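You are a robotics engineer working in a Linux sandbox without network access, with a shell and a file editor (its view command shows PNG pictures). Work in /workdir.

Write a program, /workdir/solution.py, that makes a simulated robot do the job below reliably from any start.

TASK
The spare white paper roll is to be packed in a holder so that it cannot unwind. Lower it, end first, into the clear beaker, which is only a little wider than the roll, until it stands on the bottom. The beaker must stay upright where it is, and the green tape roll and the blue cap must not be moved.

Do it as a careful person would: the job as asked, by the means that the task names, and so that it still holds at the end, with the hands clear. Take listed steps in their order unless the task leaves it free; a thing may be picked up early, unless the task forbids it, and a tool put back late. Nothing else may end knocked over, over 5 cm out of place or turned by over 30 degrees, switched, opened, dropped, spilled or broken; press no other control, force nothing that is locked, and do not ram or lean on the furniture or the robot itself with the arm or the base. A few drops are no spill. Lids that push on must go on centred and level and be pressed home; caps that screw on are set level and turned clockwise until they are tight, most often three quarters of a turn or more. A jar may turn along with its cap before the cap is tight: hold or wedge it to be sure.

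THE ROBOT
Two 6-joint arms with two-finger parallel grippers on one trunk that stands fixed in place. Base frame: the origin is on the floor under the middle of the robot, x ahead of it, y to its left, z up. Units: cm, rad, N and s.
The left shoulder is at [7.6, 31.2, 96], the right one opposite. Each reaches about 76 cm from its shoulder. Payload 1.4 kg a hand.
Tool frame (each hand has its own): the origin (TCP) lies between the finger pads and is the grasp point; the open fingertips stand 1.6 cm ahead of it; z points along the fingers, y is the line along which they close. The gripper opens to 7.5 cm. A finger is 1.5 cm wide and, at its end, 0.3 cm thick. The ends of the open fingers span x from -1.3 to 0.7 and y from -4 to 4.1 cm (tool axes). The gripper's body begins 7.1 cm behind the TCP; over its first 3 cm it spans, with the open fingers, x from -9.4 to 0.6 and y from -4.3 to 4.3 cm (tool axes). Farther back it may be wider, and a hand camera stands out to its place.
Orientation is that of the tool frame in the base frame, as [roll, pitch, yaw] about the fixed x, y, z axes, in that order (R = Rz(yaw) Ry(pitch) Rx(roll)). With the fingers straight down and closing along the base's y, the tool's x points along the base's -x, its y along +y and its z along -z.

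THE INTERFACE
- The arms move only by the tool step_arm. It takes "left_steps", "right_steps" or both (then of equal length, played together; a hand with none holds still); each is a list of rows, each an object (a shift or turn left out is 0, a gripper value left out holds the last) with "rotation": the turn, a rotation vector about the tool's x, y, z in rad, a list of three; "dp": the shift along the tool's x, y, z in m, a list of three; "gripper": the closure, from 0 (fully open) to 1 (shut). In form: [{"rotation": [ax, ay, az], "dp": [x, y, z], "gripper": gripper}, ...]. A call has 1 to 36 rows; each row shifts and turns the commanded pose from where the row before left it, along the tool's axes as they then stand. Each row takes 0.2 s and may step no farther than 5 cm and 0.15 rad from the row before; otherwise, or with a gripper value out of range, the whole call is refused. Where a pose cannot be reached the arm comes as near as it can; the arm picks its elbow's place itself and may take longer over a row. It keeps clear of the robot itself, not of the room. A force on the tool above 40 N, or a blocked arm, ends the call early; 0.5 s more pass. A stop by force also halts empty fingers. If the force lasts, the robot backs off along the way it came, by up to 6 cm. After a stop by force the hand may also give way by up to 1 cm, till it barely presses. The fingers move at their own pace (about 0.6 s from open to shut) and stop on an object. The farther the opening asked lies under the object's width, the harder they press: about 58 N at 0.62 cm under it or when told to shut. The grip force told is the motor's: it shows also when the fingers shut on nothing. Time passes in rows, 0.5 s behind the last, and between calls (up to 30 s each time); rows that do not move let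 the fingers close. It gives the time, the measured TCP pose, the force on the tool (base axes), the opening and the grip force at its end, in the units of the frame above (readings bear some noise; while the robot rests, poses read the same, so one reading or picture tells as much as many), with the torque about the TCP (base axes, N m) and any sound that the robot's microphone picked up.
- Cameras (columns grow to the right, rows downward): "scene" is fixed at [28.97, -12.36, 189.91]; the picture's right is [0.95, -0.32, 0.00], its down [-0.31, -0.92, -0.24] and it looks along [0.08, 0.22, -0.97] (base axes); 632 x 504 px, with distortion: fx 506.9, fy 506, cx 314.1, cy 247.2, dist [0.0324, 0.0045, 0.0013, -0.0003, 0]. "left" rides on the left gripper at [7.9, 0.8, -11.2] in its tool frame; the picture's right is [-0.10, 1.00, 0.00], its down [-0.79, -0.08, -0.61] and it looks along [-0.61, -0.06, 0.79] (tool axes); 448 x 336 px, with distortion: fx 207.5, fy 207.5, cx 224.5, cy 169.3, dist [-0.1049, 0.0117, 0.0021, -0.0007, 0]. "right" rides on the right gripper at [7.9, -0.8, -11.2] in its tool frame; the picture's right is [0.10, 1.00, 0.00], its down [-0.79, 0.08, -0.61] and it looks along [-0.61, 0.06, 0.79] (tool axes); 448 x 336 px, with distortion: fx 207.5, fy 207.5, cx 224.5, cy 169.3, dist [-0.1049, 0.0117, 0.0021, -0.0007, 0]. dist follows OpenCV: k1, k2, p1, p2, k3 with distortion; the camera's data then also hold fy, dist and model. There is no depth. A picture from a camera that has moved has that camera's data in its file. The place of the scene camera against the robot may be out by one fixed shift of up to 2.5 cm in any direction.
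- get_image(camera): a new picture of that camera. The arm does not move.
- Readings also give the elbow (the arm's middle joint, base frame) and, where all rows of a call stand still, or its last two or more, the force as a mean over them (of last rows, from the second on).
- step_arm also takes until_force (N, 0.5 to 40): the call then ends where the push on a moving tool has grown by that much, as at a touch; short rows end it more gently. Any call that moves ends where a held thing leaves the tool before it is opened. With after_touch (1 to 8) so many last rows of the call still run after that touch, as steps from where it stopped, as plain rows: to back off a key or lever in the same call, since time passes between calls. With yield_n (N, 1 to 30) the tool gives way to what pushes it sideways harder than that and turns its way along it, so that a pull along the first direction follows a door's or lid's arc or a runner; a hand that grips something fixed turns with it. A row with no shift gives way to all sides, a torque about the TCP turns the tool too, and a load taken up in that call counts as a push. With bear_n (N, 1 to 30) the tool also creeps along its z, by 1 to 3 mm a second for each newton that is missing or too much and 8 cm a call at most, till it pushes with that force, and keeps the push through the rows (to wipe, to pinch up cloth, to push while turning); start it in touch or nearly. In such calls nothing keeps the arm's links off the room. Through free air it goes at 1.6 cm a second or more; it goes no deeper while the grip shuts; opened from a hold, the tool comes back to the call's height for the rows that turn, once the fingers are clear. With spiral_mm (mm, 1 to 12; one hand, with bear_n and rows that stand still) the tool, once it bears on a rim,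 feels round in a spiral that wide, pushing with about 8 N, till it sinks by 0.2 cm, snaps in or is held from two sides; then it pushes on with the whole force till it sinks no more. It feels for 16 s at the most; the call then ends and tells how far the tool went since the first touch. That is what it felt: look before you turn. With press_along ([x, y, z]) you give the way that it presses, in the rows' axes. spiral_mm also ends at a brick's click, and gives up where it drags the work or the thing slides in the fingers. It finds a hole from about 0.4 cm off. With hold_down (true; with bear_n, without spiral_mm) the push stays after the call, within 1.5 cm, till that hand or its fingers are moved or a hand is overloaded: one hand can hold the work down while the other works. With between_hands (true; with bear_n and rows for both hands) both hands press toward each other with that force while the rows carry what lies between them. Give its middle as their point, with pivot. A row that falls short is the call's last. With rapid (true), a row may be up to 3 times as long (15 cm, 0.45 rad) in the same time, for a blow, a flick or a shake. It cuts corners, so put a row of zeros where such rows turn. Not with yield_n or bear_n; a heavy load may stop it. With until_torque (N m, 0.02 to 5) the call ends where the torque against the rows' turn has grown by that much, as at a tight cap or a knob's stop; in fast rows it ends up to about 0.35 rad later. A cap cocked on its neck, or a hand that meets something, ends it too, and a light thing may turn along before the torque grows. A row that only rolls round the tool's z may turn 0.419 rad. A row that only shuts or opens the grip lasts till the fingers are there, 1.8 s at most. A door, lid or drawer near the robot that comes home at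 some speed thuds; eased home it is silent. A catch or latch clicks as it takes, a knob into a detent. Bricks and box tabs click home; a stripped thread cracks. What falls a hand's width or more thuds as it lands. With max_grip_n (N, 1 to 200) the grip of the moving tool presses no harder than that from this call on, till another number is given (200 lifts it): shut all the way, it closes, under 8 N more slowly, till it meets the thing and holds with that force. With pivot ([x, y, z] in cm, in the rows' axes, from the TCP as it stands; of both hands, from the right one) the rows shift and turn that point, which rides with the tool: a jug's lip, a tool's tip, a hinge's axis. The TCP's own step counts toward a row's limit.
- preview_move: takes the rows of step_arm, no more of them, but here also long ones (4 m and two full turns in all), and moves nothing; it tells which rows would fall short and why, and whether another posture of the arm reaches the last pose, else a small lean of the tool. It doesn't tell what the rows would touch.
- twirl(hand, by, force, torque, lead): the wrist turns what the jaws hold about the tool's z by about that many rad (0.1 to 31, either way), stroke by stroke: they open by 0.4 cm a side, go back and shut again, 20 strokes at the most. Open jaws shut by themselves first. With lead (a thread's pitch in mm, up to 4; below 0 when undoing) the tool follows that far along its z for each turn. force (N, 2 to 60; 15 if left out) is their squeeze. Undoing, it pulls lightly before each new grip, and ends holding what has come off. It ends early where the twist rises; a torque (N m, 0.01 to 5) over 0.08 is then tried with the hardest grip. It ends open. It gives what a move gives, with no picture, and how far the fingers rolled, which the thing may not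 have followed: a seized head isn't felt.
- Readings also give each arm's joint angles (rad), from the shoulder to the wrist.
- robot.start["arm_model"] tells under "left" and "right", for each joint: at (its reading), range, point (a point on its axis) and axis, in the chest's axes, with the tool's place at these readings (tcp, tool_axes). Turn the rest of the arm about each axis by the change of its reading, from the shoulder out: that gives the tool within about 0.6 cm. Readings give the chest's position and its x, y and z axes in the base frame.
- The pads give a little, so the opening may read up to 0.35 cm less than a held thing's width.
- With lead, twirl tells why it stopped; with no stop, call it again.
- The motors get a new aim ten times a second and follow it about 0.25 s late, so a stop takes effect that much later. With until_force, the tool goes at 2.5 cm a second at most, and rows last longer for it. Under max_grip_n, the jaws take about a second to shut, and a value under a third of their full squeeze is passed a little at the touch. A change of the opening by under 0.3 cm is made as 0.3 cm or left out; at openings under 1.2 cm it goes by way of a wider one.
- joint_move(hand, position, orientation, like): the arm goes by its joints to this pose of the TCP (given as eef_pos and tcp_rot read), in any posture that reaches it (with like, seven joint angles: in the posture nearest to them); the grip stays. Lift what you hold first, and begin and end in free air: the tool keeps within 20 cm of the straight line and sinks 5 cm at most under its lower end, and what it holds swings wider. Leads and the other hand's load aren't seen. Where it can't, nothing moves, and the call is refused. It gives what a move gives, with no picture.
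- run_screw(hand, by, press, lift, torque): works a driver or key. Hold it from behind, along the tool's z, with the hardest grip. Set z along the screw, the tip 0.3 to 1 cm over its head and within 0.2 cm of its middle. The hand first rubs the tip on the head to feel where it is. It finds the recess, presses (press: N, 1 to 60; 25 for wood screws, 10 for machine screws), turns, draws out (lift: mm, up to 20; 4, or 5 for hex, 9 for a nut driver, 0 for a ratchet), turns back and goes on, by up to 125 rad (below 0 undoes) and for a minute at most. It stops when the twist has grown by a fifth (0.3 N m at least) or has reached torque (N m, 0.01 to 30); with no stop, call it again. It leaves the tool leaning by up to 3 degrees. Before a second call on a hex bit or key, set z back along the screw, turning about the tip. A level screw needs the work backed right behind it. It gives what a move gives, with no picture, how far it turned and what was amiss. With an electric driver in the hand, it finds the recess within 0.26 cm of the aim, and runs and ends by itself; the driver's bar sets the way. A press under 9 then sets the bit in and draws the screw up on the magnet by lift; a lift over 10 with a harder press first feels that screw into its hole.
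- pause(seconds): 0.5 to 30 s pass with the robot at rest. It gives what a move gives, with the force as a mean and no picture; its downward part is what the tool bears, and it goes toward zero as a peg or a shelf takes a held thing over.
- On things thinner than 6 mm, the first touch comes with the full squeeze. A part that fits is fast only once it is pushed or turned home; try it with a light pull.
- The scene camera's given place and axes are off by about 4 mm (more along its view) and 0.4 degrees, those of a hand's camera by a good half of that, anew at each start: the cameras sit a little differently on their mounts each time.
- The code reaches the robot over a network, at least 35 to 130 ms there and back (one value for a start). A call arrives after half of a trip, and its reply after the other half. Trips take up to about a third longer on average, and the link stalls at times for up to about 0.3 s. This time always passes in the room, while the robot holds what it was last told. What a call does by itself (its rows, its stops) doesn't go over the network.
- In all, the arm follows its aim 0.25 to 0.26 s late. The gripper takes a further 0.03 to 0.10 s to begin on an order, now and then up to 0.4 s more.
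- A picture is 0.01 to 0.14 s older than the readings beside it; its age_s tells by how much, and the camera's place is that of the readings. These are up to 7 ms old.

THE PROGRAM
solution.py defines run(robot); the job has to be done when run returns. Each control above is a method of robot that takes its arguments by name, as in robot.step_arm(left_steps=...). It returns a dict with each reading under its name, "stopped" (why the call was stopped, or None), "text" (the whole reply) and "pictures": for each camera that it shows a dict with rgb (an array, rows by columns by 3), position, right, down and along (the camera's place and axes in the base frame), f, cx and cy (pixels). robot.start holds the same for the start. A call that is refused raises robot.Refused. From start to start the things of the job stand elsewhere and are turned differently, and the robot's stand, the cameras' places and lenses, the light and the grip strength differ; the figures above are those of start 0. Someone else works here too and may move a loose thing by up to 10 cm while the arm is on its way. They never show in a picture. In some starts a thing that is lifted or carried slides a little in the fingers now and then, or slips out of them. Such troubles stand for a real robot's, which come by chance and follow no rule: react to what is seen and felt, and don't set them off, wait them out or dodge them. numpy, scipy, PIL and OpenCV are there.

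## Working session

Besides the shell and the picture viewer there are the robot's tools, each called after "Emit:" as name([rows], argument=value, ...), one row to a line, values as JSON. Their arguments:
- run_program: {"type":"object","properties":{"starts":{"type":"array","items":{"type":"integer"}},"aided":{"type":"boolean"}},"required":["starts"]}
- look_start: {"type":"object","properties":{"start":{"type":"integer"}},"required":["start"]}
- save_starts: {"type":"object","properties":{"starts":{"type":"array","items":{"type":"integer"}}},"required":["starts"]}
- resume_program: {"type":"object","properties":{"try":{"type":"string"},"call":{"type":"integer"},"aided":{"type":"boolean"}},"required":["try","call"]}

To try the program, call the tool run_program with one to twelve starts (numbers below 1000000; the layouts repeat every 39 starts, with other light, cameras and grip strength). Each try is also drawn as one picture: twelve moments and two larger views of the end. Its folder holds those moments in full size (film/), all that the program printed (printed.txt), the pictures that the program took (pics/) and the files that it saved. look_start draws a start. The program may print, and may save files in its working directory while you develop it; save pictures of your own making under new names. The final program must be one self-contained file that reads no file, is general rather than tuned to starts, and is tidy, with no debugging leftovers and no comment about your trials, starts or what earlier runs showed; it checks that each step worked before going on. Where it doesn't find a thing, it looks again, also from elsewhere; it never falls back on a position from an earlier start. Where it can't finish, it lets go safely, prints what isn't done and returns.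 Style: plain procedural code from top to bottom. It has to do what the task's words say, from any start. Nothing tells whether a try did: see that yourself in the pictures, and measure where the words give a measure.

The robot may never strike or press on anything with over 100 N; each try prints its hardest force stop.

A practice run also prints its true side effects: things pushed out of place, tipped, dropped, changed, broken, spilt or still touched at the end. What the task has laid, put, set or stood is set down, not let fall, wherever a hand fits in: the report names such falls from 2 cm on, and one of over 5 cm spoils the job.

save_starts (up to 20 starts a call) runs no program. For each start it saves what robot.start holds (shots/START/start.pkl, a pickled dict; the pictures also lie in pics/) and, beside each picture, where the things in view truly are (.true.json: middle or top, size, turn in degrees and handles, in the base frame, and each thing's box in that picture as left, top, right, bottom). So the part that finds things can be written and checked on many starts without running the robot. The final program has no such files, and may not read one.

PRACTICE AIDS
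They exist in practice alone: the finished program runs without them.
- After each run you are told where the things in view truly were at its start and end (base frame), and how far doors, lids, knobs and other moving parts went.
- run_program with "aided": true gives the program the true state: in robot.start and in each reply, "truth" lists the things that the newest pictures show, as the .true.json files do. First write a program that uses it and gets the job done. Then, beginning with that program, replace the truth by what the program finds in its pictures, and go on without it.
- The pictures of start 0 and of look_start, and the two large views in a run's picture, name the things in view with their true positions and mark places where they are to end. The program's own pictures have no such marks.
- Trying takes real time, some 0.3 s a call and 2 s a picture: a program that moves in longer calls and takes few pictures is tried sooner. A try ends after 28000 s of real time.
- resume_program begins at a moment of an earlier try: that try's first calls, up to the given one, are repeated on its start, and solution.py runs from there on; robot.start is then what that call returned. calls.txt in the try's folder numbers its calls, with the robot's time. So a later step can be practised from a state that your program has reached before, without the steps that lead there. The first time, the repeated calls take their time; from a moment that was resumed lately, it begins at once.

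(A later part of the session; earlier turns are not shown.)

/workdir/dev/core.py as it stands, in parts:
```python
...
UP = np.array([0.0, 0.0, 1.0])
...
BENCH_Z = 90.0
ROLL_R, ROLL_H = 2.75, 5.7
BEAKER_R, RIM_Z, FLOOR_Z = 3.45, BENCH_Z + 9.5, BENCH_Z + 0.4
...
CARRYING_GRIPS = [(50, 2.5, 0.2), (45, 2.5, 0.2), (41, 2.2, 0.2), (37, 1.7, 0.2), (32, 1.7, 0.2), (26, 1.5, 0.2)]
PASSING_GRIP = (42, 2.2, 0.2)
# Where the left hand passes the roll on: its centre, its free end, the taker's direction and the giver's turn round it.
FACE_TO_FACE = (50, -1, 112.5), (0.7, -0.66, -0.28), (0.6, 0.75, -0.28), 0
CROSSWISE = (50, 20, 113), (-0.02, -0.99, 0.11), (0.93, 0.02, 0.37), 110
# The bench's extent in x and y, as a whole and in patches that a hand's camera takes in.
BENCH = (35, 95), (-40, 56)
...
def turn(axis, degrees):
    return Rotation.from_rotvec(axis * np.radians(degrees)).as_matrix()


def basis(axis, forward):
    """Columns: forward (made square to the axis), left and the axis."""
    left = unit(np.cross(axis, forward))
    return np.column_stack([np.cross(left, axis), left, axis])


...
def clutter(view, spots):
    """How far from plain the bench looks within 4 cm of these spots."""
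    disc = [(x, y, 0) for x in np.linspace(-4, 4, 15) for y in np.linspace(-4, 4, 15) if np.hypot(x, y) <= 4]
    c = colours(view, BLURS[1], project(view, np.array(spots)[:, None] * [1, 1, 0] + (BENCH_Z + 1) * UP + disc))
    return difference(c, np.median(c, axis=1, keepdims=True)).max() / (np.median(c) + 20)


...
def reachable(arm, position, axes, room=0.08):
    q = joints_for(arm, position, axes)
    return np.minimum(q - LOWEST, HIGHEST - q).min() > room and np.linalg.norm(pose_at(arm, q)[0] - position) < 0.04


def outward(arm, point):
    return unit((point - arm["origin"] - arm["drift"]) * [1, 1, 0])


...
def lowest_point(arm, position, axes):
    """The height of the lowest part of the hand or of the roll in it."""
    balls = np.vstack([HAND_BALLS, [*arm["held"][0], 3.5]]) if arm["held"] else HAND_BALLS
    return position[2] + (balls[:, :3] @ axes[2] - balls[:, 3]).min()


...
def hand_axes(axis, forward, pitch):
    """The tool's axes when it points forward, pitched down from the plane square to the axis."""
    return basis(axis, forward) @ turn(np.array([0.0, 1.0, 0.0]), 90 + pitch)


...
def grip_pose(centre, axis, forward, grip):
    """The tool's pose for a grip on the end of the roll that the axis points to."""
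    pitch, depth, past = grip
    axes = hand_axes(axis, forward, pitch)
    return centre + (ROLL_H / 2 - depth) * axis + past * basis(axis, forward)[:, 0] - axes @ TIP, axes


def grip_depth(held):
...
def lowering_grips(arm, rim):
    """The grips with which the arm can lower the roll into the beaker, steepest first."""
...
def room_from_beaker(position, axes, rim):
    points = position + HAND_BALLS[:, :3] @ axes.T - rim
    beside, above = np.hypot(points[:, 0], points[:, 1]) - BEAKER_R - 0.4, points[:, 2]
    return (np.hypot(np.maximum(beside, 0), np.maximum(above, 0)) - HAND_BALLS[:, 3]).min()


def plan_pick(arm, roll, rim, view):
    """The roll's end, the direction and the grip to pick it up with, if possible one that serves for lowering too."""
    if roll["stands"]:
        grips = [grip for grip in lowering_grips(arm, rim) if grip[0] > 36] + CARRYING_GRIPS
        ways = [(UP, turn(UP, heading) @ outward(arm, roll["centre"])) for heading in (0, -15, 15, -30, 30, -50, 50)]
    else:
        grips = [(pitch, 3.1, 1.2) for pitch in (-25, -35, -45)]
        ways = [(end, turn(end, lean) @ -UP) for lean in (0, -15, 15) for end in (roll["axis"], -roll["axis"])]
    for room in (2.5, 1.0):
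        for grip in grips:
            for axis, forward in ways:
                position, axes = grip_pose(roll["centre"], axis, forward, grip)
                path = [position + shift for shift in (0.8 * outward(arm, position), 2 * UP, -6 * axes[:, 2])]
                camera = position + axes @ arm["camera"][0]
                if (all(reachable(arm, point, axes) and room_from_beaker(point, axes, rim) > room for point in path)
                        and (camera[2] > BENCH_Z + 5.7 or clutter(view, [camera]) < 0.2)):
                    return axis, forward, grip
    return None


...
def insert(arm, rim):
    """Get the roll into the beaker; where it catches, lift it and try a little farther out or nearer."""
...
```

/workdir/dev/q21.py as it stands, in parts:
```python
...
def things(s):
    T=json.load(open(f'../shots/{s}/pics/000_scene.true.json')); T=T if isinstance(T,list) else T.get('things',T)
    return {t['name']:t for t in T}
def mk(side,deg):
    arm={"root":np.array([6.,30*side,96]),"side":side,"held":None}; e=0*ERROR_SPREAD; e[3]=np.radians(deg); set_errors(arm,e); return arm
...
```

```bash
cd /workdir && cat dev/wrap.py; echo ------; cat dev/q21.py; echo ------; cat dev/q28.py; echo -----; cat dev/q29.py; echo ----; cat dev/x4.py; cat dev/build.sh
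```

```text
# ================= development wrapper =================
import pickle as _pk, traceback as _tb
np.set_printoptions(precision=2, suppress=True, linewidth=200)
_LOG = []; _S = {"truth": {}, "pic": None, "arm": None}
class _Spy:
    def __init__(s, r):
        s._r = r; s.start = dict(r.start); s.Refused = r.Refused
        if r.start["time"] > 1: s.start["pictures"] = {c: r.get_image(camera=c)["pictures"][c] for c in ("left", "right")}
    def __getattr__(s, n):
        f = getattr(s._r, n)
        def g(**k):
            r = f(**k)
            if n == "get_image":
                _S["truth"] = {t["name"]: t for t in r.get("truth", [])}; _S["pic"] = r["pictures"][k["camera"]]; _S["cam"] = k["camera"]
                if k["camera"] == "scene": _LOG.append(dict(kind="scene", cam="scene", pic=_S["pic"], truth=_S["truth"]))
            else:
                _S["t"] = r.get("time")
                if "reach" in r["text"]: print("   !! reach", [l for l in r["text"].split("\n") if "reach" in l])
                if r.get("stopped"): print("   !! stopped", r["stopped"])
                snd = [l for l in r["text"].split("\n") if "sound" in l.lower() or "thud" in l]
                if snd: print("   !! sound", snd)
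            return r
        return g
def _true(kind):
    T = _S["truth"]
    if kind in ("roll_score", "outline_score") and "paper roll" in T: return np.array(T["paper roll"]["centre"], float) + [0, 0, .03]
    if kind == "beaker_score" and "lab beaker" in T:
        b = T["lab beaker"]; y = np.radians(b["yaw"]); return np.array(b["centre"]) + [.2 * np.cos(y), .2 * np.sin(y), 4.8]
def _wrap(name, after=None, before=None):
    f = globals()[name]
    def g(*a, **k):
        if before: before(*a, **k)
        r = f(*a, **k)
        if after: after(r, *a, **k)
        return r
    globals()[name] = g
_wrap("hand_view", lambda r, arm, *a: _S.update(arm=arm))
def _fit(r, score, view, centre, axis, shift, lean, tries=0):
    if tries == 1000: return
    t = _true(score.__name__); arm = _S["arm"]; hand = _S["cam"] != "scene"
    w, wa = from_tool(arm, *r[:2]) if hand else r[:2]
    p, pa = from_tool(arm, centre, axis) if hand else (centre, axis)
    print(f"  fit#{len(_LOG)} {_S['cam']} {score.__name__[:4]} s={r[2]:.2f} at", w, "moved", w - p, "daxis", wa - pa, "err", None if t is None else w - t)
    _LOG.append(dict(kind=score.__name__.replace("outline", "roll"), cam=_S["cam"], pic=_S["pic"], pos=view["position"], axes=view["axes"], clear=view["clear"] > .5, prior=(centre, axis, shift, lean), fit=r, truth=_S["truth"],
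                     q=joints(arm) if hand else None, errors=(arm["errors"].copy(), arm["drift"], arm["origin"]) if hand else None, held=arm["held"] if hand else None, true=t))
_wrap("fit_pose", _fit)
def _scan(r, kind, view, *a):
    score = kind["score"]
    t = _true(score.__name__); print(f"  scan#{len(_LOG)}", score.__name__, r[0], r[1], "s=%.2f" % r[2], "err", None if t is None else r[0] - t)
    _LOG.append(dict(kind=score.__name__, cam=_S["cam"], pic=_S["pic"], pos=view["position"], axes=view["axes"], clear=view["clear"] > .5, prior=None, fit=r, truth=_S["truth"], true=t))
_wrap("scan_bench", _scan)
_wrap("calibrate_arm", lambda r, arm: print("     errors", np.degrees(arm["errors"][:6]), "drift", arm["drift"], "origin", arm["origin"] - arm["root"], "thing", arm["sightings"] and arm["sightings"][-1][0]["centre"]))
_E = []
_wrap("move", lambda r, arm, p, a: _E.append(tool_pose(arm)[0] - p))
_wrap("settle", lambda r, arm, p, a, w=0: print("  settle", p, [round(float(np.linalg.norm(e)), 2) for e in _E], "first", _E[0], "last", _E[-1], "F", reading(arm, "force"), "q3 %.2f" % joints(arm)[2], "pitch %.1f" % np.degrees(np.arcsin(-a[2, 2]))), lambda *a: _E.clear())
_settle = settle
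def settle(arm, p, a, w):
    try: return _settle(arm, p, a, w)
    except RuntimeError:
        print("  FAILED settle", p, np.array(_E).round(2).tolist(), "F", reading(arm, "force"), "q", joints(arm), "goal", joints_for(arm, p, a), "aim", arm["aim"], "sag", arm["sag"] * 1000); raise
_wrap("check_held", lambda r, arm: print("  held", arm["name"], arm["held"][0], "pitch %.1f depth %.2f w" % (grip_pitch(arm["held"]), grip_depth(arm["held"])), reading(arm, "gripper_width"), "t", _S["t"]))
_wrap("plan_pick", lambda r, *a: print("  plan", r and (r[1], r[2])))
_wrap("sight", lambda r, arm, thing, *a: r or print("  !! not seen", thing["name"], a, "#", len(_LOG) - 1))
_wrap("calibrate_camera", lambda r, arm: print("  camera", arm["camera"][0]))
def _opening(arm, w):
    if w == 6.2 and "truth" in arm["robot"].start:
        v = hand_view(arm); r, b = _true("roll_score"), _true("beaker_score")
        _LOG.append(dict(kind="none", cam=_S["cam"], pic=_S["pic"], pos=v["position"], axes=v["axes"], truth=_S["truth"], q=joints(arm), held=arm["held"], true=r))
        if r is not None and b is not None: print("  RELEASE roll-rim", r - b, "tilts", _S["truth"]["paper roll"]["tilt"], _S["truth"]["lab beaker"]["tilt"], "fall %.1f" % (r[2] - 93.25), "meant", from_tool(arm, *arm["held"])[0] - arm["sightings"][-1][0]["centre"], "depth %.2f" % grip_depth(arm["held"]))
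_wrap("set_opening", lambda r, arm, w: print("  opening", w, reading(arm, "gripper_width")), _opening)
for _n in ("pick", "hand_over", "survey", "lower_in", "close_in", "check_packed", "put_down", "withdraw", "locate", "descend"):
    _wrap(_n, None, lambda *a, _n=_n: print("==", _n, _S.get("t"), a[3] if _n == "close_in" else ""))
ATTEMPTS = 7
_run = run
def run(robot):
    import io, contextlib, sys
    out = io.StringIO()
    with contextlib.redirect_stdout(out):
        try: _run(_Spy(robot))
        except Exception: _tb.print_exc(file=sys.stdout)
    open("out.txt", "w").write(out.getvalue())
    print("\n".join(l[:150] for l in out.getvalue().split("\n") if any(k in l for k in ("RELEASE", "TROUBLE", "!!", "Error", "plan", "close_in", "Trouble", "Done", "Not done"))))
    _pk.dump(_LOG, open("log.pkl", "wb"))
------
import sys,pickle,glob,json; sys.path.insert(0,'.')
from core import *
np.set_printoptions(precision=2, suppress=True, linewidth=220)
def things(s):
    T=json.load(open(f'../shots/{s}/pics/000_scene.true.json')); T=T if isinstance(T,list) else T.get('things',T)
    return {t['name']:t for t in T}
def mk(side,deg):
    arm={"root":np.array([6.,30*side,96]),"side":side,"held":None}; e=0*ERROR_SPREAD; e[3]=np.radians(deg); set_errors(arm,e); return arm
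if __name__=="__main__":
  rows=[]
  for s in range(39):
    b=things(s)['lab beaker']; y=np.radians(b['yaw']); rim=np.array(b['centre'])+[.2*np.cos(y),.2*np.sin(y),0]; rim[2]=RIM_Z
    d=[np.hypot(*(rim[:2]-[6,30*k])) for k in (1,-1)]; rows.append((min(d),max(d),s,1 if d[0]<d[1] else -1,rim))
  for d,d2,s,side,rim in sorted(rows,key=lambda r:-r[0])[:14]:
    out=[]
    for deg in (2,0,-1,-2,-3,-4,-5,-6):
        arm=mk(side,deg); g=lowering_grips(arm,rim); out.append('%d:%s'%(deg,'-' if not g else '%d/%.1f%s'%(g[0][0],g[0][2],'' if lowering_pose(arm,planned_hold(g[0]),rim,RIM_GAP) else 'p')))
    print(s,'%.1f %.1f'%(d,d2),side,rim,*out)
  arm=mk(1,-4)
  for el in (1.5,.9,.7,.6,.55,.5,.45):
    q=np.array([-.3,1.2,el,-.2,0,0]); p,A=pose_at(arm,q); print(el,p,joints_for(arm,p,A)-q,pose_at(arm,joints_for(arm,p,A))[0]-p)
------
import sys; sys.path.insert(0,'.')
from core import *
from scipy.optimize import differential_evolution, minimize
from q21 import mk
np.set_printoptions(precision=2, suppress=True, linewidth=220)
G,T=mk(1,0),mk(-1,0)
def J(arm,p,a): return inverse_kinematics(p-arm['root'],a)
def body(arm,q):
    p,a=forward_kinematics(q); p=p+arm['root']; B=np.column_stack([p+HAND_BALLS[:,:3]@a.T,HAND_BALLS[:,3]])
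    o=np.array([np.cos(q[0]),np.sin(q[0]),0]);el=arm['root']+o*(2+UPPER_ARM*np.sin(q[1]))+UP*UPPER_ARM*np.cos(q[1]);f=q[1]+q[2]-ELBOW_STRAIGHT
    w=el+FOREARM*(o*np.sin(f)+UP*np.cos(f));w2=p-a@WRIST_TO_TCP
    return np.vstack([B]+[[*(el+(w-el)*t),4.5] for t in(0,.33,.66,1)]+[[*w2,4.5]])
def gap(A,B):return (np.linalg.norm(A[:,None,:3]-B[:,:3],axis=-1)-A[:,3,None]-B[:,3]).min()
def restq(arm):
    out=np.array([28,10*arm['side'],0]);return J(arm,arm['root']+out+18*UP,hand_axes(UP,unit(out),55))
def hold(g): h=planned_hold(g); return h[0],h[1]*np.sign(g[0])
def room(q): 
    r=np.minimum(q-LOWEST,HIGHEST-q); r[2]=min(r[2],q[2]-1.1); return r
def qs(c,axis,fw,tw,GG,TG):
    A=[];B=[]
    for gg in GG:
        h=hold(gg); ax=basis(-axis,turn(axis,tw)@-fw)@basis(h[1],UP).T; gp=c-ax@h[0]; A.append((J(G,gp,ax),J(G,gp-6.5*ax[:,2],ax)))
    for tg in TG:
        p,a=grip_pose(c,axis,fw,tg); B.append((J(T,p,a),J(T,p+2*axis-6*a[:,2],a)))
    return A,B
def decode(x,base):
    c,axis,fw,tw=base; R=Rotation.from_rotvec(x[3:6]).as_matrix(); axis=R@unit(np.array(axis)); fw=basis(axis,R@np.array(fw))[:,0]
    return np.array(c)+x[:3],axis,fw,tw+x[6]
def cost(x,base,GG,TG,minx):
    P=decode(x,base); A,B=qs(*P,GG,TG)
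    r=min(min(room(a).min(),room(b).min()+.08) for a,b in A+B)
    low=min((body(arm,q)[:,2]-body(arm,q)[:,3]).min() for arm,S in((G,A[:1]+A[-1:]),(T,B[:1]+B[-1:])) for _,q in S)
    return -r+.1*max(104-low,0)+.004*max(P[0][2]-112,0)+.05*max(minx-P[0][0],0)
def report(P,GG,TG):
    print(P); A,B=qs(*P,GG,TG); ts=np.linspace(0,1,30); R=np.array([[*P[0],3.6]])
    for g,(a,b) in zip(GG,A): print('  giver',g,a,b,'low %.1f'%(body(G,b)[:,2]-body(G,b)[:,3]).min(),'gap at',[round(float(gap(body(G,a),body(T,t[0]))),1) for t in B],'leaving',[round(float(min(gap(body(G,b+(restq(G)-b)*s),np.vstack([body(T,t[0]),R])) for s in ts)),1) for t in B])
    for g,(a,b) in zip(TG,B): print('  taker',g,a,b,'low %.1f'%(body(T,b)[:,2]-body(T,b)[:,3]).min(),'coming',[round(float(min(gap(body(T,b+(restq(T)-b)*s),np.vstack([body(G,t[0]),R])) for s in ts)),1) for t in A])
if __name__=="__main__":
    GG=((56,2.5,.2),(50,2.5,.2),(43,2.2,.2),(36,1.7,.2)); TG=((2,1.05,-.3),(20,1.2,.2),(34,1.2,.2),PASSING_GRIP)
    report(decode(np.zeros(7),FACE_TO_FACE),GG,TG)
    for tw,minx in ((0.01,44),(0.01,36),(20,44)):
        r=differential_evolution(cost,[(-20,3),(-15,15),(-8,10)]+[(-.8,.8)]*3+[(-tw,tw)],args=(FACE_TO_FACE,GG,TG,minx),popsize=8,maxiter=70,seed=1,polish=False)
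        print(r.fun); report(decode(r.x,FACE_TO_FACE),GG,TG)
-----
from q28 import *
if sys.argv[1]=='f':
    GG=((56,2.5,.2),(50,2.5,.2),(43,2.2,.2),(36,1.7,.2)); TG=((2,1.05,-.3),(20,1.2,.2),(34,1.2,.2),PASSING_GRIP)
    for tw,minx in ((10,48),(10,51)):
        r=differential_evolution(cost,[(-10,3),(-10,15),(-8,10)]+[(-.8,.8)]*3+[(-tw,tw)],args=(FACE_TO_FACE,GG,TG,minx),popsize=8,maxiter=80,seed=1,polish=False)
        print(r.fun); report(decode(r.x,FACE_TO_FACE),GG,TG)
else:
    GG=((34,1.7,.2),(10,1.2,.2),(-25,3.1,1.2),(-45,3.1,1.2)); TG=(PASSING_GRIP,)
    report(decode(np.zeros(7),CROSSWISE),GG,TG)
    for tw,minx in ((10,48),(10,44)):
        r=differential_evolution(cost,[(-10,3),(-25,10),(-8,10)]+[(-.8,.8)]*3+[(-tw,tw)],args=(CROSSWISE,GG,TG,minx),popsize=8,maxiter=80,seed=1,polish=False)
        print(r.fun); report(decode(r.x,CROSSWISE),GG,TG)
----

np.set_printoptions(precision=2, suppress=True, linewidth=200)
NAME, SIDE = "right", -1
def run(robot):
    arm = {"robot": robot, "name": NAME, "side": SIDE, "root": np.array([6.0, 30.0 * SIDE, 96.0]), "reply": robot.start, "sightings": [], "slack": 0.0, "held": None}
    set_errors(arm, 0 * ERROR_SPREAD)
    arm["aim"], arm["sag"] = joints(arm), np.zeros(6)
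    def look(tag):
        r = robot.get_image(camera=NAME)
        print(tag, [(t["centre"], t["tilt"], t["yaw"]) for t in r["truth"] if t["name"] in ("paper roll", "lab beaker")], "tcp", reading(arm, "eef_pos"), reading(arm, "gripper_width"), reading(arm, "force"))
    look("start"); p, a = tool_pose(arm); play(arm, [{"dp": (a.T @ UP * 0.022).tolist()}]); arm["aim"] = joints(arm); look("up")
    set_opening(arm, 6.2); look("open")
    set_opening(arm, 4.2); look("shut")
    rise_clear(arm); look("risen")
#!/bin/sh
cd /workdir; cat dev/core.py dev/wrap.py > solution.py; python3 -c "import solution"
```

```bash
cd /workdir/dev && cp core.py core_v7.py && python3 - <<'E'
s=open('core.py').read()
def rep(a,b):
    global s
    assert s.count(a)==1,(s.count(a),a)
    s=s.replace(a,b)
rep('''PASSING_GRIP = (42, 2.2, 0.2)
''','''PASSING_GRIP = (42, 2.2, 0.2)
# A roll that lies is taken by its two faces or else, from above, by its wall.
FACE_GRIPS = [(50, 3.3, 0.4), (42, 3.1, 0.4), (35, 2.7, 0.4), (29, 1.9, 0.4)]
WALL_GRIPS = [(-25, 3.1, 1.2), (-35, 3.1, 1.2), (-45, 3.1, 1.2)]
''')
rep('''    pitch, depth, past = grip
    axes = hand_axes(axis, forward, pitch)
''','''    pitch, depth, past = grip
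    if grip in FACE_GRIPS:
        forward, axis, _ = basis(axis, forward).T
    axes = hand_axes(axis, forward, pitch)
''')
rep('''    if roll["stands"]:
        grips = [grip for grip in lowering_grips(arm, rim) if grip[0] > 36] + CARRYING_GRIPS
        ways = [(UP, turn(UP, heading) @ outward(arm, roll["centre"])) for heading in (0, -15, 15, -30, 30, -50, 50)]
    else:
        grips = [(pitch, 3.1, 1.2) for pitch in (-25, -35, -45)]
        ways = [(end, turn(end, lean) @ -UP) for lean in (0, -15, 15) for end in (roll["axis"], -roll["axis"])]
    for room in (2.5, 1.0):
        for grip in grips:
            for axis, forward in ways:
                position, axes = grip_pose(roll["centre"], axis, forward, grip)
                path = [position + shift for shift in (0.8 * outward(arm, position), 2 * UP, -6 * axes[:, 2])]
                camera = position + axes @ arm["camera"][0]
                if (all(reachable(arm, point, axes) and room_from_beaker(point, axes, rim) > room for point in path)
                        and (camera[2] > BENCH_Z + 5.7 or clutter(view, [camera]) < 0.2)):
                    return axis, forward, grip
    return None
''','''    if roll["stands"]:
        grips = [grip for grip in lowering_grips(arm, rim) if grip[0] > 36] + CARRYING_GRIPS
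        plans = [(UP, turn(UP, heading) @ outward(arm, roll["centre"]), grip)
                 for grip in grips for heading in (0, -15, 15, -30, 30, -50, 50)]
    else:
        ends = roll["axis"], -roll["axis"]
        plans = [(end, np.cross(UP, end), grip) for grip in FACE_GRIPS for end in ends]
        plans += [(end, turn(end, lean) @ -UP, grip) for grip in WALL_GRIPS for lean in (0, -15, 15) for end in ends]
    for room, plan in product((2.5, 1.0), plans):
        position, axes = grip_pose(roll["centre"], *plan)
        path = [position + shift for shift in (0.8 * outward(arm, position), 2 * UP, -6 * axes[:, 2])]
        camera = position + axes @ arm["camera"][0]
        if (all(reachable(arm, point, axes) and room_from_beaker(point, axes, rim) > room for point in path)
                and (camera[2] > BENCH_Z + 5.7 or clutter(view, [camera]) < 0.2)):
            return plan
    return None
''')
open('core.py','w').write(s)
E
cat > q39.py <<'E'
import sys; sys.path.insert(0,'.')
import core
from core import *
from q21 import mk, things
np.set_printoptions(precision=2, suppress=True, linewidth=220)
core.clutter=lambda v,s:0
for g in FACE_GRIPS+CARRYING_GRIPS:
    a=mk(1,0); p,A=grip_pose(np.array([60,0,BENCH_Z+(ROLL_R if g in FACE_GRIPS else 2.85)]),np.array([0,-1.,0]) if g in FACE_GRIPS else UP,np.array([1.,0,0]),g)
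    print(g,p,'low',lowest_point(a,p,A)-BENCH_Z,'cam z',(p+A@[7.9,0,-11.2])[2]-BENCH_Z, 'held',A.T@([60,0,BENCH_Z+ROLL_R]-p))
rng=np.random.default_rng(0); res={}
for i in range(400):
    s=rng.integers(39); b=things(s)['lab beaker']; rim=np.array(b['centre']); rim[2]=RIM_Z
    c=np.array([rng.uniform(45,80),rng.uniform(-20,30),BENCH_Z+ROLL_R]); yaw=rng.uniform(0,180)
    if np.linalg.norm((c-rim)[:2])<6.5: continue
    roll={"centre":c,"axis":turn(UP,yaw)[0],"stands":False}
    out=[]
    for side in (1,-1):
        a=mk(side,-3); a["camera"]=(np.array([7.9,0,-11.2]),); p=plan_pick(a,roll,rim,None); out.append(p and p[2])
    k='face' if any(o in FACE_GRIPS for o in out) else 'wall' if any(out) else 'none'
    res.setdefault(int(c[0]//5*5),[]).append(k)
for x in sorted(res): print(x,{k:res[x].count(k) for k in('face','wall','none')})
E
python3 q39.py
```

```text
(50, 3.3, 0.4) [59.79  0.   93.88] low 2.313159851198975 cam z 7.380879940726857 held [0.57 0.   1.  ]
(42, 3.1, 0.4) [59.58  0.   93.98] low 2.5102080178278783 cam z 5.602757294134534 held [0.63 0.   1.14]
(35, 2.7, 0.4) [59.4   0.   94.27] low 2.1522111911345405 cam z 4.221010859769308 held [0.9  0.   1.36]
(29, 1.9, 0.4) [59.27  0.   94.96] low 1.3151081050198599 cam z 3.4771082916785474 held [1.57 0.   1.71]
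(50, 2.5, 0.2) [59.59  0.   94.78] low 3.2131598511989665 cam z 8.280879940726834 held [0.99 0.   1.82]
(45, 2.5, 0.2) [59.46  0.   94.72] low 3.2131727983645106 cam z 7.053731957466667 held [1.01 0.   1.78]
(41, 2.2, 0.2) [59.35  0.   94.96] low 3.5087256865168257 cam z 6.35044015644111 held [1.25 0.   1.94]
(37, 1.7, 0.2) [59.25  0.   95.4 ] low 3.7952591120013324 cam z 5.833261297498623 held [1.67 0.   2.19]
(32, 1.7, 0.2) [59.13  0.   95.31] low 2.434529248359283 cam z 4.5498130754352815 held [1.72 0.   2.09]
(26, 1.5, 0.2) [59.   0.  95.4] low 0.9961937375128969 cam z 3.205014438601296 held [1.94 0.   2.06]
45 {'face': 44, 'wall': 4, 'none': 2}
50 {'face': 40, 'wall': 10, 'none': 0}
55 {'face': 40, 'wall': 20, 'none': 1}
60 {'face': 24, 'wall': 19, 'none': 8}
65 {'face': 15, 'wall': 10, 'none': 29}
70 {'face': 4, 'wall': 0, 'none': 53}
75 {'face': 0, 'wall': 0, 'none': 45}
```

```bash
cd /workdir && ls runs | wc -l && ls runs/030_start81 && grep -l "Trouble\|TROUBLE" runs/*/printed.txt | wc -l; python3 - <<'E'
import glob,pickle,numpy as np,os
np.set_printoptions(precision=1, suppress=True)
for d in sorted(glob.glob('runs/*')):
    f=d+'/log.pkl'
    if not os.path.exists(f): continue
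    try: L=pickle.load(open(f,'rb'))
    except Exception as e: print(d,e); continue
    seen=[]
    for e in L:
        t=(e.get('truth') or {}).get('paper roll')
        if t and t['centre'][2]<93.5 and t.get('tilt',0)>45:
            k=(tuple(np.round(t['centre'],0)),round(t['yaw']/10)*10)
            if k not in seen: seen.append(k)
    if seen: print(d,[(np.array(a),b) for a,b in seen])
E
```

```text
114
calls.txt
film
film.png
log.pkl
out.txt
pics
printed.txt
solution.py
39
runs/013_start12 [(array([78., -4., 93.]), -30)]
runs/013_start5 [(array([63., -2., 93.]), 70)]
runs/014_start1 [(array([69., -8., 93.]), 30)]
runs/014_start14 [(array([80., -9., 93.]), 80)]
runs/014_start28 [(array([77., -0., 93.]), 100)]
runs/014_start3 [(array([70.,  3., 93.]), -30)]
runs/014_start6 [(array([66., -3., 93.]), 140)]
runs/014_start7 [(array([58., -3., 93.]), -170)]
runs/014_start9 [(array([65.,  2., 93.]), 150)]
runs/015_start1 [(array([69., -8., 93.]), 130)]
runs/015_start3 [(array([69.,  3., 93.]), 80)]
runs/016_start12 [(array([78., -4., 93.]), -20)]
runs/016_start14 [(array([80., -9., 93.]), 80)]
runs/016_start22 [(array([76., -3., 93.]), 70)]
runs/016_start28 [(array([77., -1., 93.]), 100)]
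runs/016_start7 [(array([58., -3., 93.]), -160)]
runs/018_start14 [(array([80., -9., 93.]), 80)]
runs/018_start20 [(array([80., -8., 93.]), 170)]
runs/018_start3 [(array([69.,  4., 93.]), -20)]
runs/018_start30 [(array([74., -3., 93.]), -80)]
runs/019_start44 [(array([63., -2., 93.]), 70)]
runs/019_start50 [(array([ 72., -11.,  93.]), -150)]
runs/019_start52 [(array([ 68., -17.,  93.]), -80)]
runs/019_start60 [(array([ 69., -14.,  93.]), -80)]
runs/023_start20 [(array([80., -8., 93.]), 170)]
runs/023_start3 [(array([59.,  1., 93.]), -150), (array([69.,  4., 93.]), 30)]
runs/023_start42 [(array([70.,  4., 93.]), -30)]
runs/023_start44 [(array([63., -2., 93.]), 70)]
runs/023_start53 [(array([80., -9., 93.]), 80)]
runs/023_start57 [(array([72.,  1., 93.]), -130)]
runs/027_start67 [(array([77., -1., 93.]), 100)]
runs/028_start66 [(array([62.,  2., 93.]), 150)]
runs/028_start68 [(array([59., -7., 93.]), 40)]
runs/028_start69 [(array([74., -3., 93.]), -80)]
runs/029_start59 [(array([80., -8., 93.]), 170)]
runs/029_start71 [(array([ 58., -10.,  93.]), 110)]
runs/029_start73 [(array([62., -7., 93.]), 160)]
runs/029_start76 [(array([ 69., -15.,  93.]), -70)]
runs/029_start77 [(array([62.,  2., 93.]), 70)]
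runs/029_start79 [(array([69., -8., 93.]), 30)]
runs/029_start80 [(array([64.,  1., 93.]), 140)]
runs/030_start81 [(array([63.,  1., 93.]), -10)]
runs/030_start83 [(array([63., -2., 93.]), 70)]
runs/030_start84 [(array([66., -3., 93.]), 140)]
runs/030_start85 [(array([58., -3., 93.]), -160)]
runs/030_start87 [(array([65.,  2., 93.]), 150)]
runs/030_start89 [(array([ 71., -12.,  93.]), -140)]
runs/030_start90 [(array([78., -4., 93.]), -30)]
runs/030_start91 [(array([ 68., -17.,  93.]), -80)]
```

```bash
cd /workdir && python3 - <<'E'
import glob,pickle,numpy as np,os
np.set_printoptions(precision=1, suppress=True)
for d in sorted(glob.glob('runs/*')):
    f=d+'/log.pkl'
    if not os.path.exists(f): continue
    try: L=pickle.load(open(f,'rb'))
    except Exception as e: print(d,e); continue
    seen=[]
    for e in L:
        t=(e.get('truth') or {}).get('paper roll')
        if t and t['centre'][2]<93.5 and 135>t.get('tilt',0)>45:
            k=(tuple(np.round(t['centre'],0)),round(t['yaw']/10)*10)
            if k not in seen: seen.append(k)
    if seen: print(d,[(np.array(a),b) for a,b in seen])
E
grep -i "trouble" runs/0{1[6-9],2*,3*}_*/printed.txt | cut -c1-140; cat runs/030_start81/out.txt | cut -c1-170 | head -90; tail -30 runs/030_start81/calls.txt
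```

```text
runs/023_start3 [(array([59.,  1., 93.]), -150)]
runs/030_start81 [(array([63.,  1., 93.]), -10)]
runs/016_start20/printed.txt:Trouble: the right hand doesn't get to its place.
runs/016_start20/printed.txt:Trouble: the beaker isn't where it was expected.
runs/016_start20/printed.txt:Trouble: the right hand doesn't get to its place.
runs/016_start7/printed.txt:Trouble: the left arm was stopped: stopped in row 6 (left hand): the held thing left the tool; the commanded pos
runs/018_start20/printed.txt:Trouble: the roll isn't in the fingers.
runs/019_start3/printed.txt:Trouble: there is no place to look from.
runs/019_start3/printed.txt:Trouble: there is no place to look from.
runs/019_start3/printed.txt:Trouble: there is no place to look from.
runs/019_start42/printed.txt:Trouble: there is no place to look from.
runs/019_start42/printed.txt:Trouble: there is no place to look from.
runs/019_start42/printed.txt:Trouble: there is no place to look from.
runs/019_start44/printed.txt:Trouble: the left arm was stopped: stopped in row 25 (left hand): the arm was blocked; the commanded pose is no
runs/019_start53/printed.txt:Trouble: there is no place to look from.
runs/019_start53/printed.txt:Trouble: there is no place to look from.
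runs/019_start53/printed.txt:Trouble: there is no place to look from.
runs/019_start57/printed.txt:Trouble: there is no place to look from.
runs/019_start57/printed.txt:Trouble: there is no place to look from.
runs/019_start57/printed.txt:Trouble: there is no place to look from.
runs/019_start59/printed.txt:Trouble: the left arm was stopped: stopped in row 6 (left hand): the held thing left the tool; the commanded po
runs/019_start59/printed.txt:Trouble: the left arm was stopped: stopped in row 7 (left hand): the held thing left the tool; the commanded po
runs/019_start59/printed.txt:Trouble: the left arm was stopped: stopped in row 13 (left hand): the held thing left the tool; the commanded p
runs/019_start60/printed.txt:Trouble: the left arm was stopped: stopped in row 7 (left hand): the held thing left the tool; the commanded po
runs/023_start3/printed.txt:Trouble: the left arm was stopped: stopped in row 8 (left hand): the held thing left the tool; the commanded pos
runs/027_start64/printed.txt:Trouble: there is no place to look from.
runs/027_start64/printed.txt:Trouble: there is no place to look from.
runs/027_start64/printed.txt:Trouble: there is no place to look from.
runs/027_start64/printed.txt:Trouble: there is no place to look from.
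runs/027_start65/printed.txt:Trouble: there is no place to look from.
runs/027_start65/printed.txt:Trouble: there is no place to look from.
runs/027_start65/printed.txt:Trouble: there is no place to look from.
runs/027_start65/printed.txt:Trouble: there is no place to look from.
runs/027_start66/printed.txt:Trouble: there is no place to look from.
runs/027_start66/printed.txt:Trouble: there is no place to look from.
runs/027_start66/printed.txt:Trouble: the roll can't be found.
runs/027_start66/printed.txt:Trouble: the roll can't be found.
runs/027_start67/printed.txt:Trouble: there is no place to look from.
runs/027_start67/printed.txt:Trouble: the right hand doesn't get to its place.
runs/027_start68/printed.txt:Trouble: there is no place to look from.
runs/027_start68/printed.txt:Trouble: there is no place to look from.
runs/027_start68/printed.txt:Trouble: there is no place to look from.
runs/027_start68/printed.txt:Trouble: there is no place to look from.
runs/027_start69/printed.txt:Trouble: there is no place to look from.
runs/027_start69/printed.txt:Trouble: the beaker isn't where it was expected.
runs/027_start69/printed.txt:Trouble: there is no place to look from.
runs/027_start69/printed.txt:Trouble: there is no place to look from.
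runs/028_start64/printed.txt:Trouble: the left hand doesn't get to its place.
runs/028_start65/printed.txt:Trouble: the left arm was stopped: stopped in row 7 (left hand): the held thing left the tool; the commanded po
runs/028_start65/printed.txt:Trouble at the beaker: the left hand doesn't get to its place.
runs/028_start65/printed.txt:Trouble at the beaker: the left hand doesn't get to its place.
runs/028_start66/printed.txt:Trouble at the beaker: the right hand doesn't get to its place.
runs/028_start66/printed.txt:Trouble at the beaker: the right hand doesn't get to its place.
runs/028_start66/printed.txt:Trouble at the beaker: the right hand doesn't get to its place.
runs/028_start66/printed.txt:Trouble: the roll doesn't go into the beaker.
runs/028_start66/printed.txt:Trouble at the beaker: the right hand doesn't get to its place.
runs/028_start69/printed.txt:Trouble at the beaker: the right hand doesn't get to its place.
runs/028_start69/printed.txt:Trouble at the beaker: the right hand doesn't get to its place.
runs/028_start70/printed.txt:Trouble: the left arm was stopped: stopped in row 7 (left hand): the held thing left the tool; the commanded po
runs/028_start70/printed.txt:Trouble: the left arm was stopped: stopped in row 7 (left hand): the held thing left the tool; the commanded po
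runs/028_start70/printed.txt:Trouble: the beaker can't be found.
runs/028_start70/printed.txt:Trouble: the left arm was stopped: stopped in row 7 (left hand): the held thing left the tool; the commanded po
runs/029_start59/printed.txt:Trouble at the beaker: the beaker is out of reach.
runs/029_start59/printed.txt:Trouble at the beaker: the beaker is out of reach.
runs/029_start72/printed.txt:Trouble at the beaker: the beaker is out of reach.
runs/029_start72/printed.txt:Trouble at the beaker: the beaker is out of reach.
runs/029_start72/printed.txt:Trouble at the beaker: the beaker is out of reach.
runs/029_start72/printed.txt:Trouble: the roll doesn't go into the beaker.
runs/029_start72/printed.txt:Trouble at the beaker: the left hand doesn't get to its place.
runs/029_start72/printed.txt:Trouble at the beaker: the beaker is out of reach.
runs/029_start72/printed.txt:Trouble at the beaker: the beaker is out of reach.
runs/029_start72/printed.txt:Trouble: the roll doesn't go into the beaker.
runs/029_start76/printed.txt:Trouble: the left arm was stopped: stopped in row 8 (left hand): the held thing left the tool; the commanded po
runs/030_start81/printed.txt:Trouble: the left arm was stopped: stopped in row 1 (left hand): the held thing left the tool; the commanded po
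runs/030_start81/printed.txt:Trouble: the roll can't be reached.
runs/030_start81/printed.txt:Trouble: the roll can't be reached.
runs/030_start81/printed.txt:Trouble: the roll can't be reached.
runs/030_start81/printed.txt:Trouble: the roll can't be reached.
runs/030_start81/printed.txt:Trouble: the roll can't be reached.
runs/030_start81/printed.txt:Trouble: the roll can't be reached.
runs/030_start89/printed.txt:Trouble: the left arm was stopped: stopped in row 7 (left hand): the held thing left the tool; the commanded po
  camera [  7.95   0.8  -10.89]
  camera [  8.09  -0.7  -11.34]
     errors [0. 0. 0. 0. 0. 0.] drift [-0.26  0.    0.11] origin [0. 0. 0.] thing []
     errors [0. 0. 0. 0. 0. 0.] drift [-0.26  0.    0.11] origin [0. 0. 0.] thing []
== locate 25.0 
  scan#1 beaker_score [69.36  4.23 99.5 ] [ 0. -0.  1.] s=2.19 err [-0.14  0.75  0.  ]
== survey 25.0 
  fit#2 left beak s=2.67 at [ 69.62   3.05 101.07] moved [ 0.26 -1.17  1.57] daxis [-0.06  0.07 -0.  ] err [ 0.13 -0.42  1.57]
     errors [-0.    0.03  0.03  3.25  0.45  1.75] drift [ 1.11 -0.25 -0.13] origin [-0.49  0.31  0.  ] thing [69.43  4.18 99.5 ]
  fit#3 left beak s=2.54 at [69.18  4.1  98.8 ] moved [-0.25 -0.08 -0.7 ] daxis [-0.01 -0.01 -0.  ] err [-0.32  0.62 -0.7 ]
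     errors [ 0.03  0.02  0.03  2.66  0.99 -0.82] drift [ 0.86 -0.23 -0.04] origin [-0.35  0.6   0.  ] thing [69.41  4.14 99.5 ]
== locate 80.5 
  scan#6 roll_score [50.69 16.67 92.85] [-0. -0.  1.] s=2.50 err [-0.01  0.87  0.02]
== survey 80.5 
  fit#7 left roll s=1.77 at [50.5  16.39 92.54] moved [-0.19 -0.28 -0.31] daxis [ 0.    0.02 -0.  ] err [-0.2   0.59 -0.29]
     errors [ 0.03  0.07  0.03  2.57  1.57 -0.33] drift [ 0.84 -0.44  0.02] origin [-0.43  0.56  0.  ] thing [50.46 16.61 92.85]
  fit#8 left roll s=2.14 at [50.47 16.41 92.71] moved [ 0.01 -0.2  -0.14] daxis [ 0. -0. -0.] err [-0.23  0.61 -0.12]
     errors [ 0.04  0.2   0.03  2.27  1.65 -0.39] drift [ 0.74 -0.47  0.11] origin [-0.45  0.63  0.  ] thing [50.53 16.49 92.85]
  plan (array([ 0.96, -0.3 ,  0.  ]), (50, 2.5, 0.2))
== pick 114.8 
== close_in 123.9 (50, 2.5, 0.2)
  settle [46.45 17.75 99.38] [0.21] first [-0.02 -0.03  0.21] last [-0.02 -0.03  0.21] F [ 3.9 -0.9  1.5] q3 1.77 pitch 50.0
  fit#9 left outl s=1.29 at [50.46 16.55 92.86] moved [-0.06  0.06  0.01] daxis [ 0.01 -0.   -0.  ] err [-0.24  0.75  0.03]
     errors [ 0.04  0.18  0.02  2.29  1.62 -0.33] drift [ 0.74 -0.47  0.1 ] origin [-0.44  0.63  0.  ] thing [50.52 16.52 92.85]
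  settle [48.28 17.21 97.08] [0.63, 0.1] first [-0.24  0.04 -0.58] last [0.07 0.02 0.08] F [ 0.6 -0.3 -4.1] q3 1.77 pitch 50.0
  fit#10 left outl s=1.19 at [50.46 16.39 92.9 ] moved [-0.06 -0.13  0.05] daxis [ 0. -0. -0.] err [-0.24  0.59  0.07]
     errors [ 0.04  0.2   0.02  2.25  1.23 -0.21] drift [ 0.72 -0.36  0.08] origin [-0.4   0.65  0.  ] thing [50.5  16.45 92.85]
  settle [50.11 16.57 94.78] [0.21, 0.1] first [0.04 0.17 0.12] last [ 0.05 -0.03 -0.07] F [-2.6  1.8 -1. ] q3 1.75 pitch 50.0
  fit#11 left outl s=1.07 at [50.41 16.4  92.74] moved [-0.09 -0.05 -0.11] daxis [ 0.  0. -0.] err [-0.29  0.6  -0.09]
     errors [ 0.04  0.1  -0.01  2.44  0.96 -0.01] drift [ 0.78 -0.3   0.07] origin [-0.35  0.63  0.  ] thing [50.49 16.41 92.85]
  opening 6 6.0
  opening 0 5.4
  fit#12 left outl s=0.92 at [ 49.41  16.76 105.77] moved [-0.03 -0.01 -0.07] daxis [ 0.02 -0.01  0.01] err [-0.19  0.56  0.04]
  held left [ 1.14 -0.01  1.65] pitch 49.0 depth 2.43 w 5.4 t 143.6
== survey 143.6 
  fit#13 right beak s=2.37 at [69.82  3.55 98.1 ] moved [ 0.41 -0.59 -1.4 ] daxis [ 0.06 -0.02 -0.  ] err [ 0.33  0.07 -1.4 ]
     errors [ 0.03 -0.1  -0.04 -2.52 -0.11 -2.16] drift [-1.36  0.2   0.25] origin [-0.23  0.48  0.  ] thing [69.39  4.16 99.5 ]
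  fit#14 right beak s=2.35 at [69.34  3.87 99.51] moved [-0.05 -0.29  0.01] daxis [-0.   -0.02 -0.  ] err [-0.15  0.39  0.01]
     errors [ 0.03 -0.09 -0.03 -2.53  0.38 -2.71] drift [-1.36  0.11  0.29] origin [-0.24  0.57  0.  ] thing [69.39  4.14 99.5 ]
== hand_over 183.6 
   !! stopped stopped in row 1 (left hand): the held thing left the tool; the commanded pose is now the measured one
   !! sound ['heard: thud']
Trouble: the left arm was stopped: stopped in row 1 (left hand): the held thing left the tool; the commanded pose is now the measured one.
== withdraw 223.0 
  opening 7.5 7.45
  opening 7.5 7.5
     errors [0. 0. 0. 0. 0. 0.] drift [-0.26  0.    0.11] origin [0. 0. 0.] thing []
     errors [0. 0. 0. 0. 0. 0.] drift [-0.26  0.    0.11] origin [0. 0. 0.] thing []
== locate 248.9 
  scan#16 beaker_score [69.36  4.22 99.5 ] [ 0. -0.  1.] s=2.21 err [-0.14  0.75 -0.  ]
== survey 248.9 
  fit#17 left beak s=2.57 at [ 69.49   3.01 100.74] moved [ 0.13 -1.21  1.24] daxis [-0.06  0.06 -0.  ] err [-0.   -0.46  1.24]
     errors [0.01 0.   0.03 2.69 0.45 1.66] drift [ 0.87 -0.25 -0.08] origin [-0.36  0.43  0.  ] thing [69.41  4.16 99.5 ]
  fit#18 left beak s=2.35 at [69.27  4.1  99.22] moved [-0.14 -0.06 -0.28] daxis [-0.01 -0.   -0.  ] err [-0.22  0.62 -0.28]
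     errors [0.02 0.01 0.03 2.41 0.96 0.62] drift [ 0.75 -0.32 -0.03] origin [-0.32  0.55  0.  ] thing [69.41  4.14 99.5 ]
== locate 303.3 
  scan#21 roll_score [63.54  1.12 92.85] [-0.  0.  1.] s=0.60 err [0.64 0.52 0.12]
  scan#22 roll_score [62.79  1.39 92.75] [-0.23 -0.97  0.  ] s=1.80 err [-0.11  0.79  0.02]
== survey 303.3 
  fit#23 left roll s=1.47 at [62.84  1.17 92.72] moved [ 0.05 -0.22 -0.03] daxis [ 0.   -0.    0.01] err [-0.06  0.57 -0.01]
  fit#24 left roll s=1.52 at [62.87  1.18 92.6 ] moved [ 0.02  0.   -0.12] daxis [-0.    0.    0.01] err [-0.03  0.58 -0.13]
  plan None
== survey 353.9 
  fit#25 right beak s=2.35 at [69.79  3.57 98.18] moved [ 0.39 -0.57 -1.32] daxis [ 0.06 -0.02 -0.  ] err [ 0.3   0.09 -1.32]
     errors [ 0.03 -0.09 -0.04 -2.4  -0.1  -1.95] drift [-1.31  0.18  0.25] origin [-0.2   0.46  0.  ] thing [69.39  4.16 99.5 ]
  fit#26 right beak s=2.52 at [69.4   3.87 99.36] moved [ 0.01 -0.29 -0.14] daxis [-0.   -0.02 -0.  ] err [-0.1   0.39 -0.14]
     errors [ 0.03 -0.09 -0.03 -2.49  0.44 -2.78] drift [-1.34  0.1   0.29] origin [-0.23  0.57  0.  ] thing [69.39  4.14 99.5 ]
== survey 400.4 
  fit#27 right roll s=1.40 at [63.    1.08 92.53] moved [ 0.13 -0.09 -0.07] daxis [-0.03  0.01  0.02] err [ 0.1   0.48 -0.2 ]
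  fit#28 right roll s=1.78 at [62.65  1.12 92.78] moved [-0.35  0.04  0.25] daxis [ 0.02 -0.01 -0.01] err [-0.25  0.52  0.05]
  plan None
Trouble: the roll can't be reached.
== withdraw 423.9 
  opening 7.5 7.45
  opening 7.5 7.5
     errors [0. 0. 0. 0. 0. 0.] drift [-0.26  0.    0.11] origin [0. 0. 0.] thing []
     errors [0. 0. 0. 0. 0. 0.] drift [-0.26  0.    0.11] origin [0. 0. 0.] thing []
== locate 451.2 
  scan#30 beaker_score [69.36  4.22 99.5 ] [ 0. -0.  1.] s=2.20 err [-0.14  0.75  0.  ]
== survey 451.2 
  fit#31 left beak s=2.73 at [ 69.47   2.97 100.61] moved [ 0.11 -1.25  1.11] daxis [-0.05  0.07 -0.  ] err [-0.03 -0.51  1.11]
     errors [ 0.01 -0.01  0.02  2.52  0.54  1.93] drift [ 0.8  -0.29 -0.07] origin [-0.35  0.45  0.  ] thing [69.41  4.16 99.5 ]
  fit#32 left beak s=2.36 at [69.41  4.23 99.25] moved [ 0.01  0.07 -0.25] daxis [-0.03 -0.01 -0.  ] err [-0.08  0.76 -0.25]
     errors [ 0.02 -0.09  0.02  2.56  0.58  0.75] drift [ 0.8  -0.21 -0.05] origin [-0.25  0.5   0.  ] thing [69.4   4.15 99.5 ]
== locate 505.4 
  scan#35 roll_score [63.6   1.09 92.85] [ 0. -0.  1.] s=0.62 err [0.7  0.49 0.12]
  scan#36 roll_score [62.79  1.39 92.75] [-0.23 -0.97  0.  ] s=1.80 err [-0.11  0.79  0.02]
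== survey 505.4 
  fit#37 left roll s=1.48 at [62.79  1.17 92.65] moved [-0.   -0.23 -0.1 ] daxis [-0.01  0.    0.  ] err [-0.11  0.57 -0.08]
  fit#38 left roll s=1.53 at [62.81  1.2  92.68] moved [0.02 0.03 0.03] daxis [-0.    0.    0.01] err [-0.09  0.6  -0.05]
345 1394.6 s step_arm
346 1394.7 s get_image
347 1401.7 s step_arm
348 1406.7 s step_arm
349 1406.8 s get_image
350 1413.7 s step_arm
351 1418.4 s step_arm
352 1418.5 s get_image
353 1426.2 s step_arm
354 1430.7 s step_arm
355 1430.8 s get_image
356 1433.9 s step_arm
357 1434.9 s step_arm
358 1435.9 s step_arm
359 1436.7 s joint_move
360 1437.5 s step_arm
361 1438.5 s step_arm
362 1439.6 s step_arm
363 1440.4 s joint_move
364 1448.2 s step_arm
365 1449.0 s step_arm
366 1457.1 s step_arm
367 1457.9 s step_arm
368 1458.9 s step_arm
369 1460.0 s step_arm
370 1460.8 s joint_move
371 1461.6 s step_arm
372 1462.6 s step_arm
373 1463.6 s step_arm
374 1464.5 s joint_move
```

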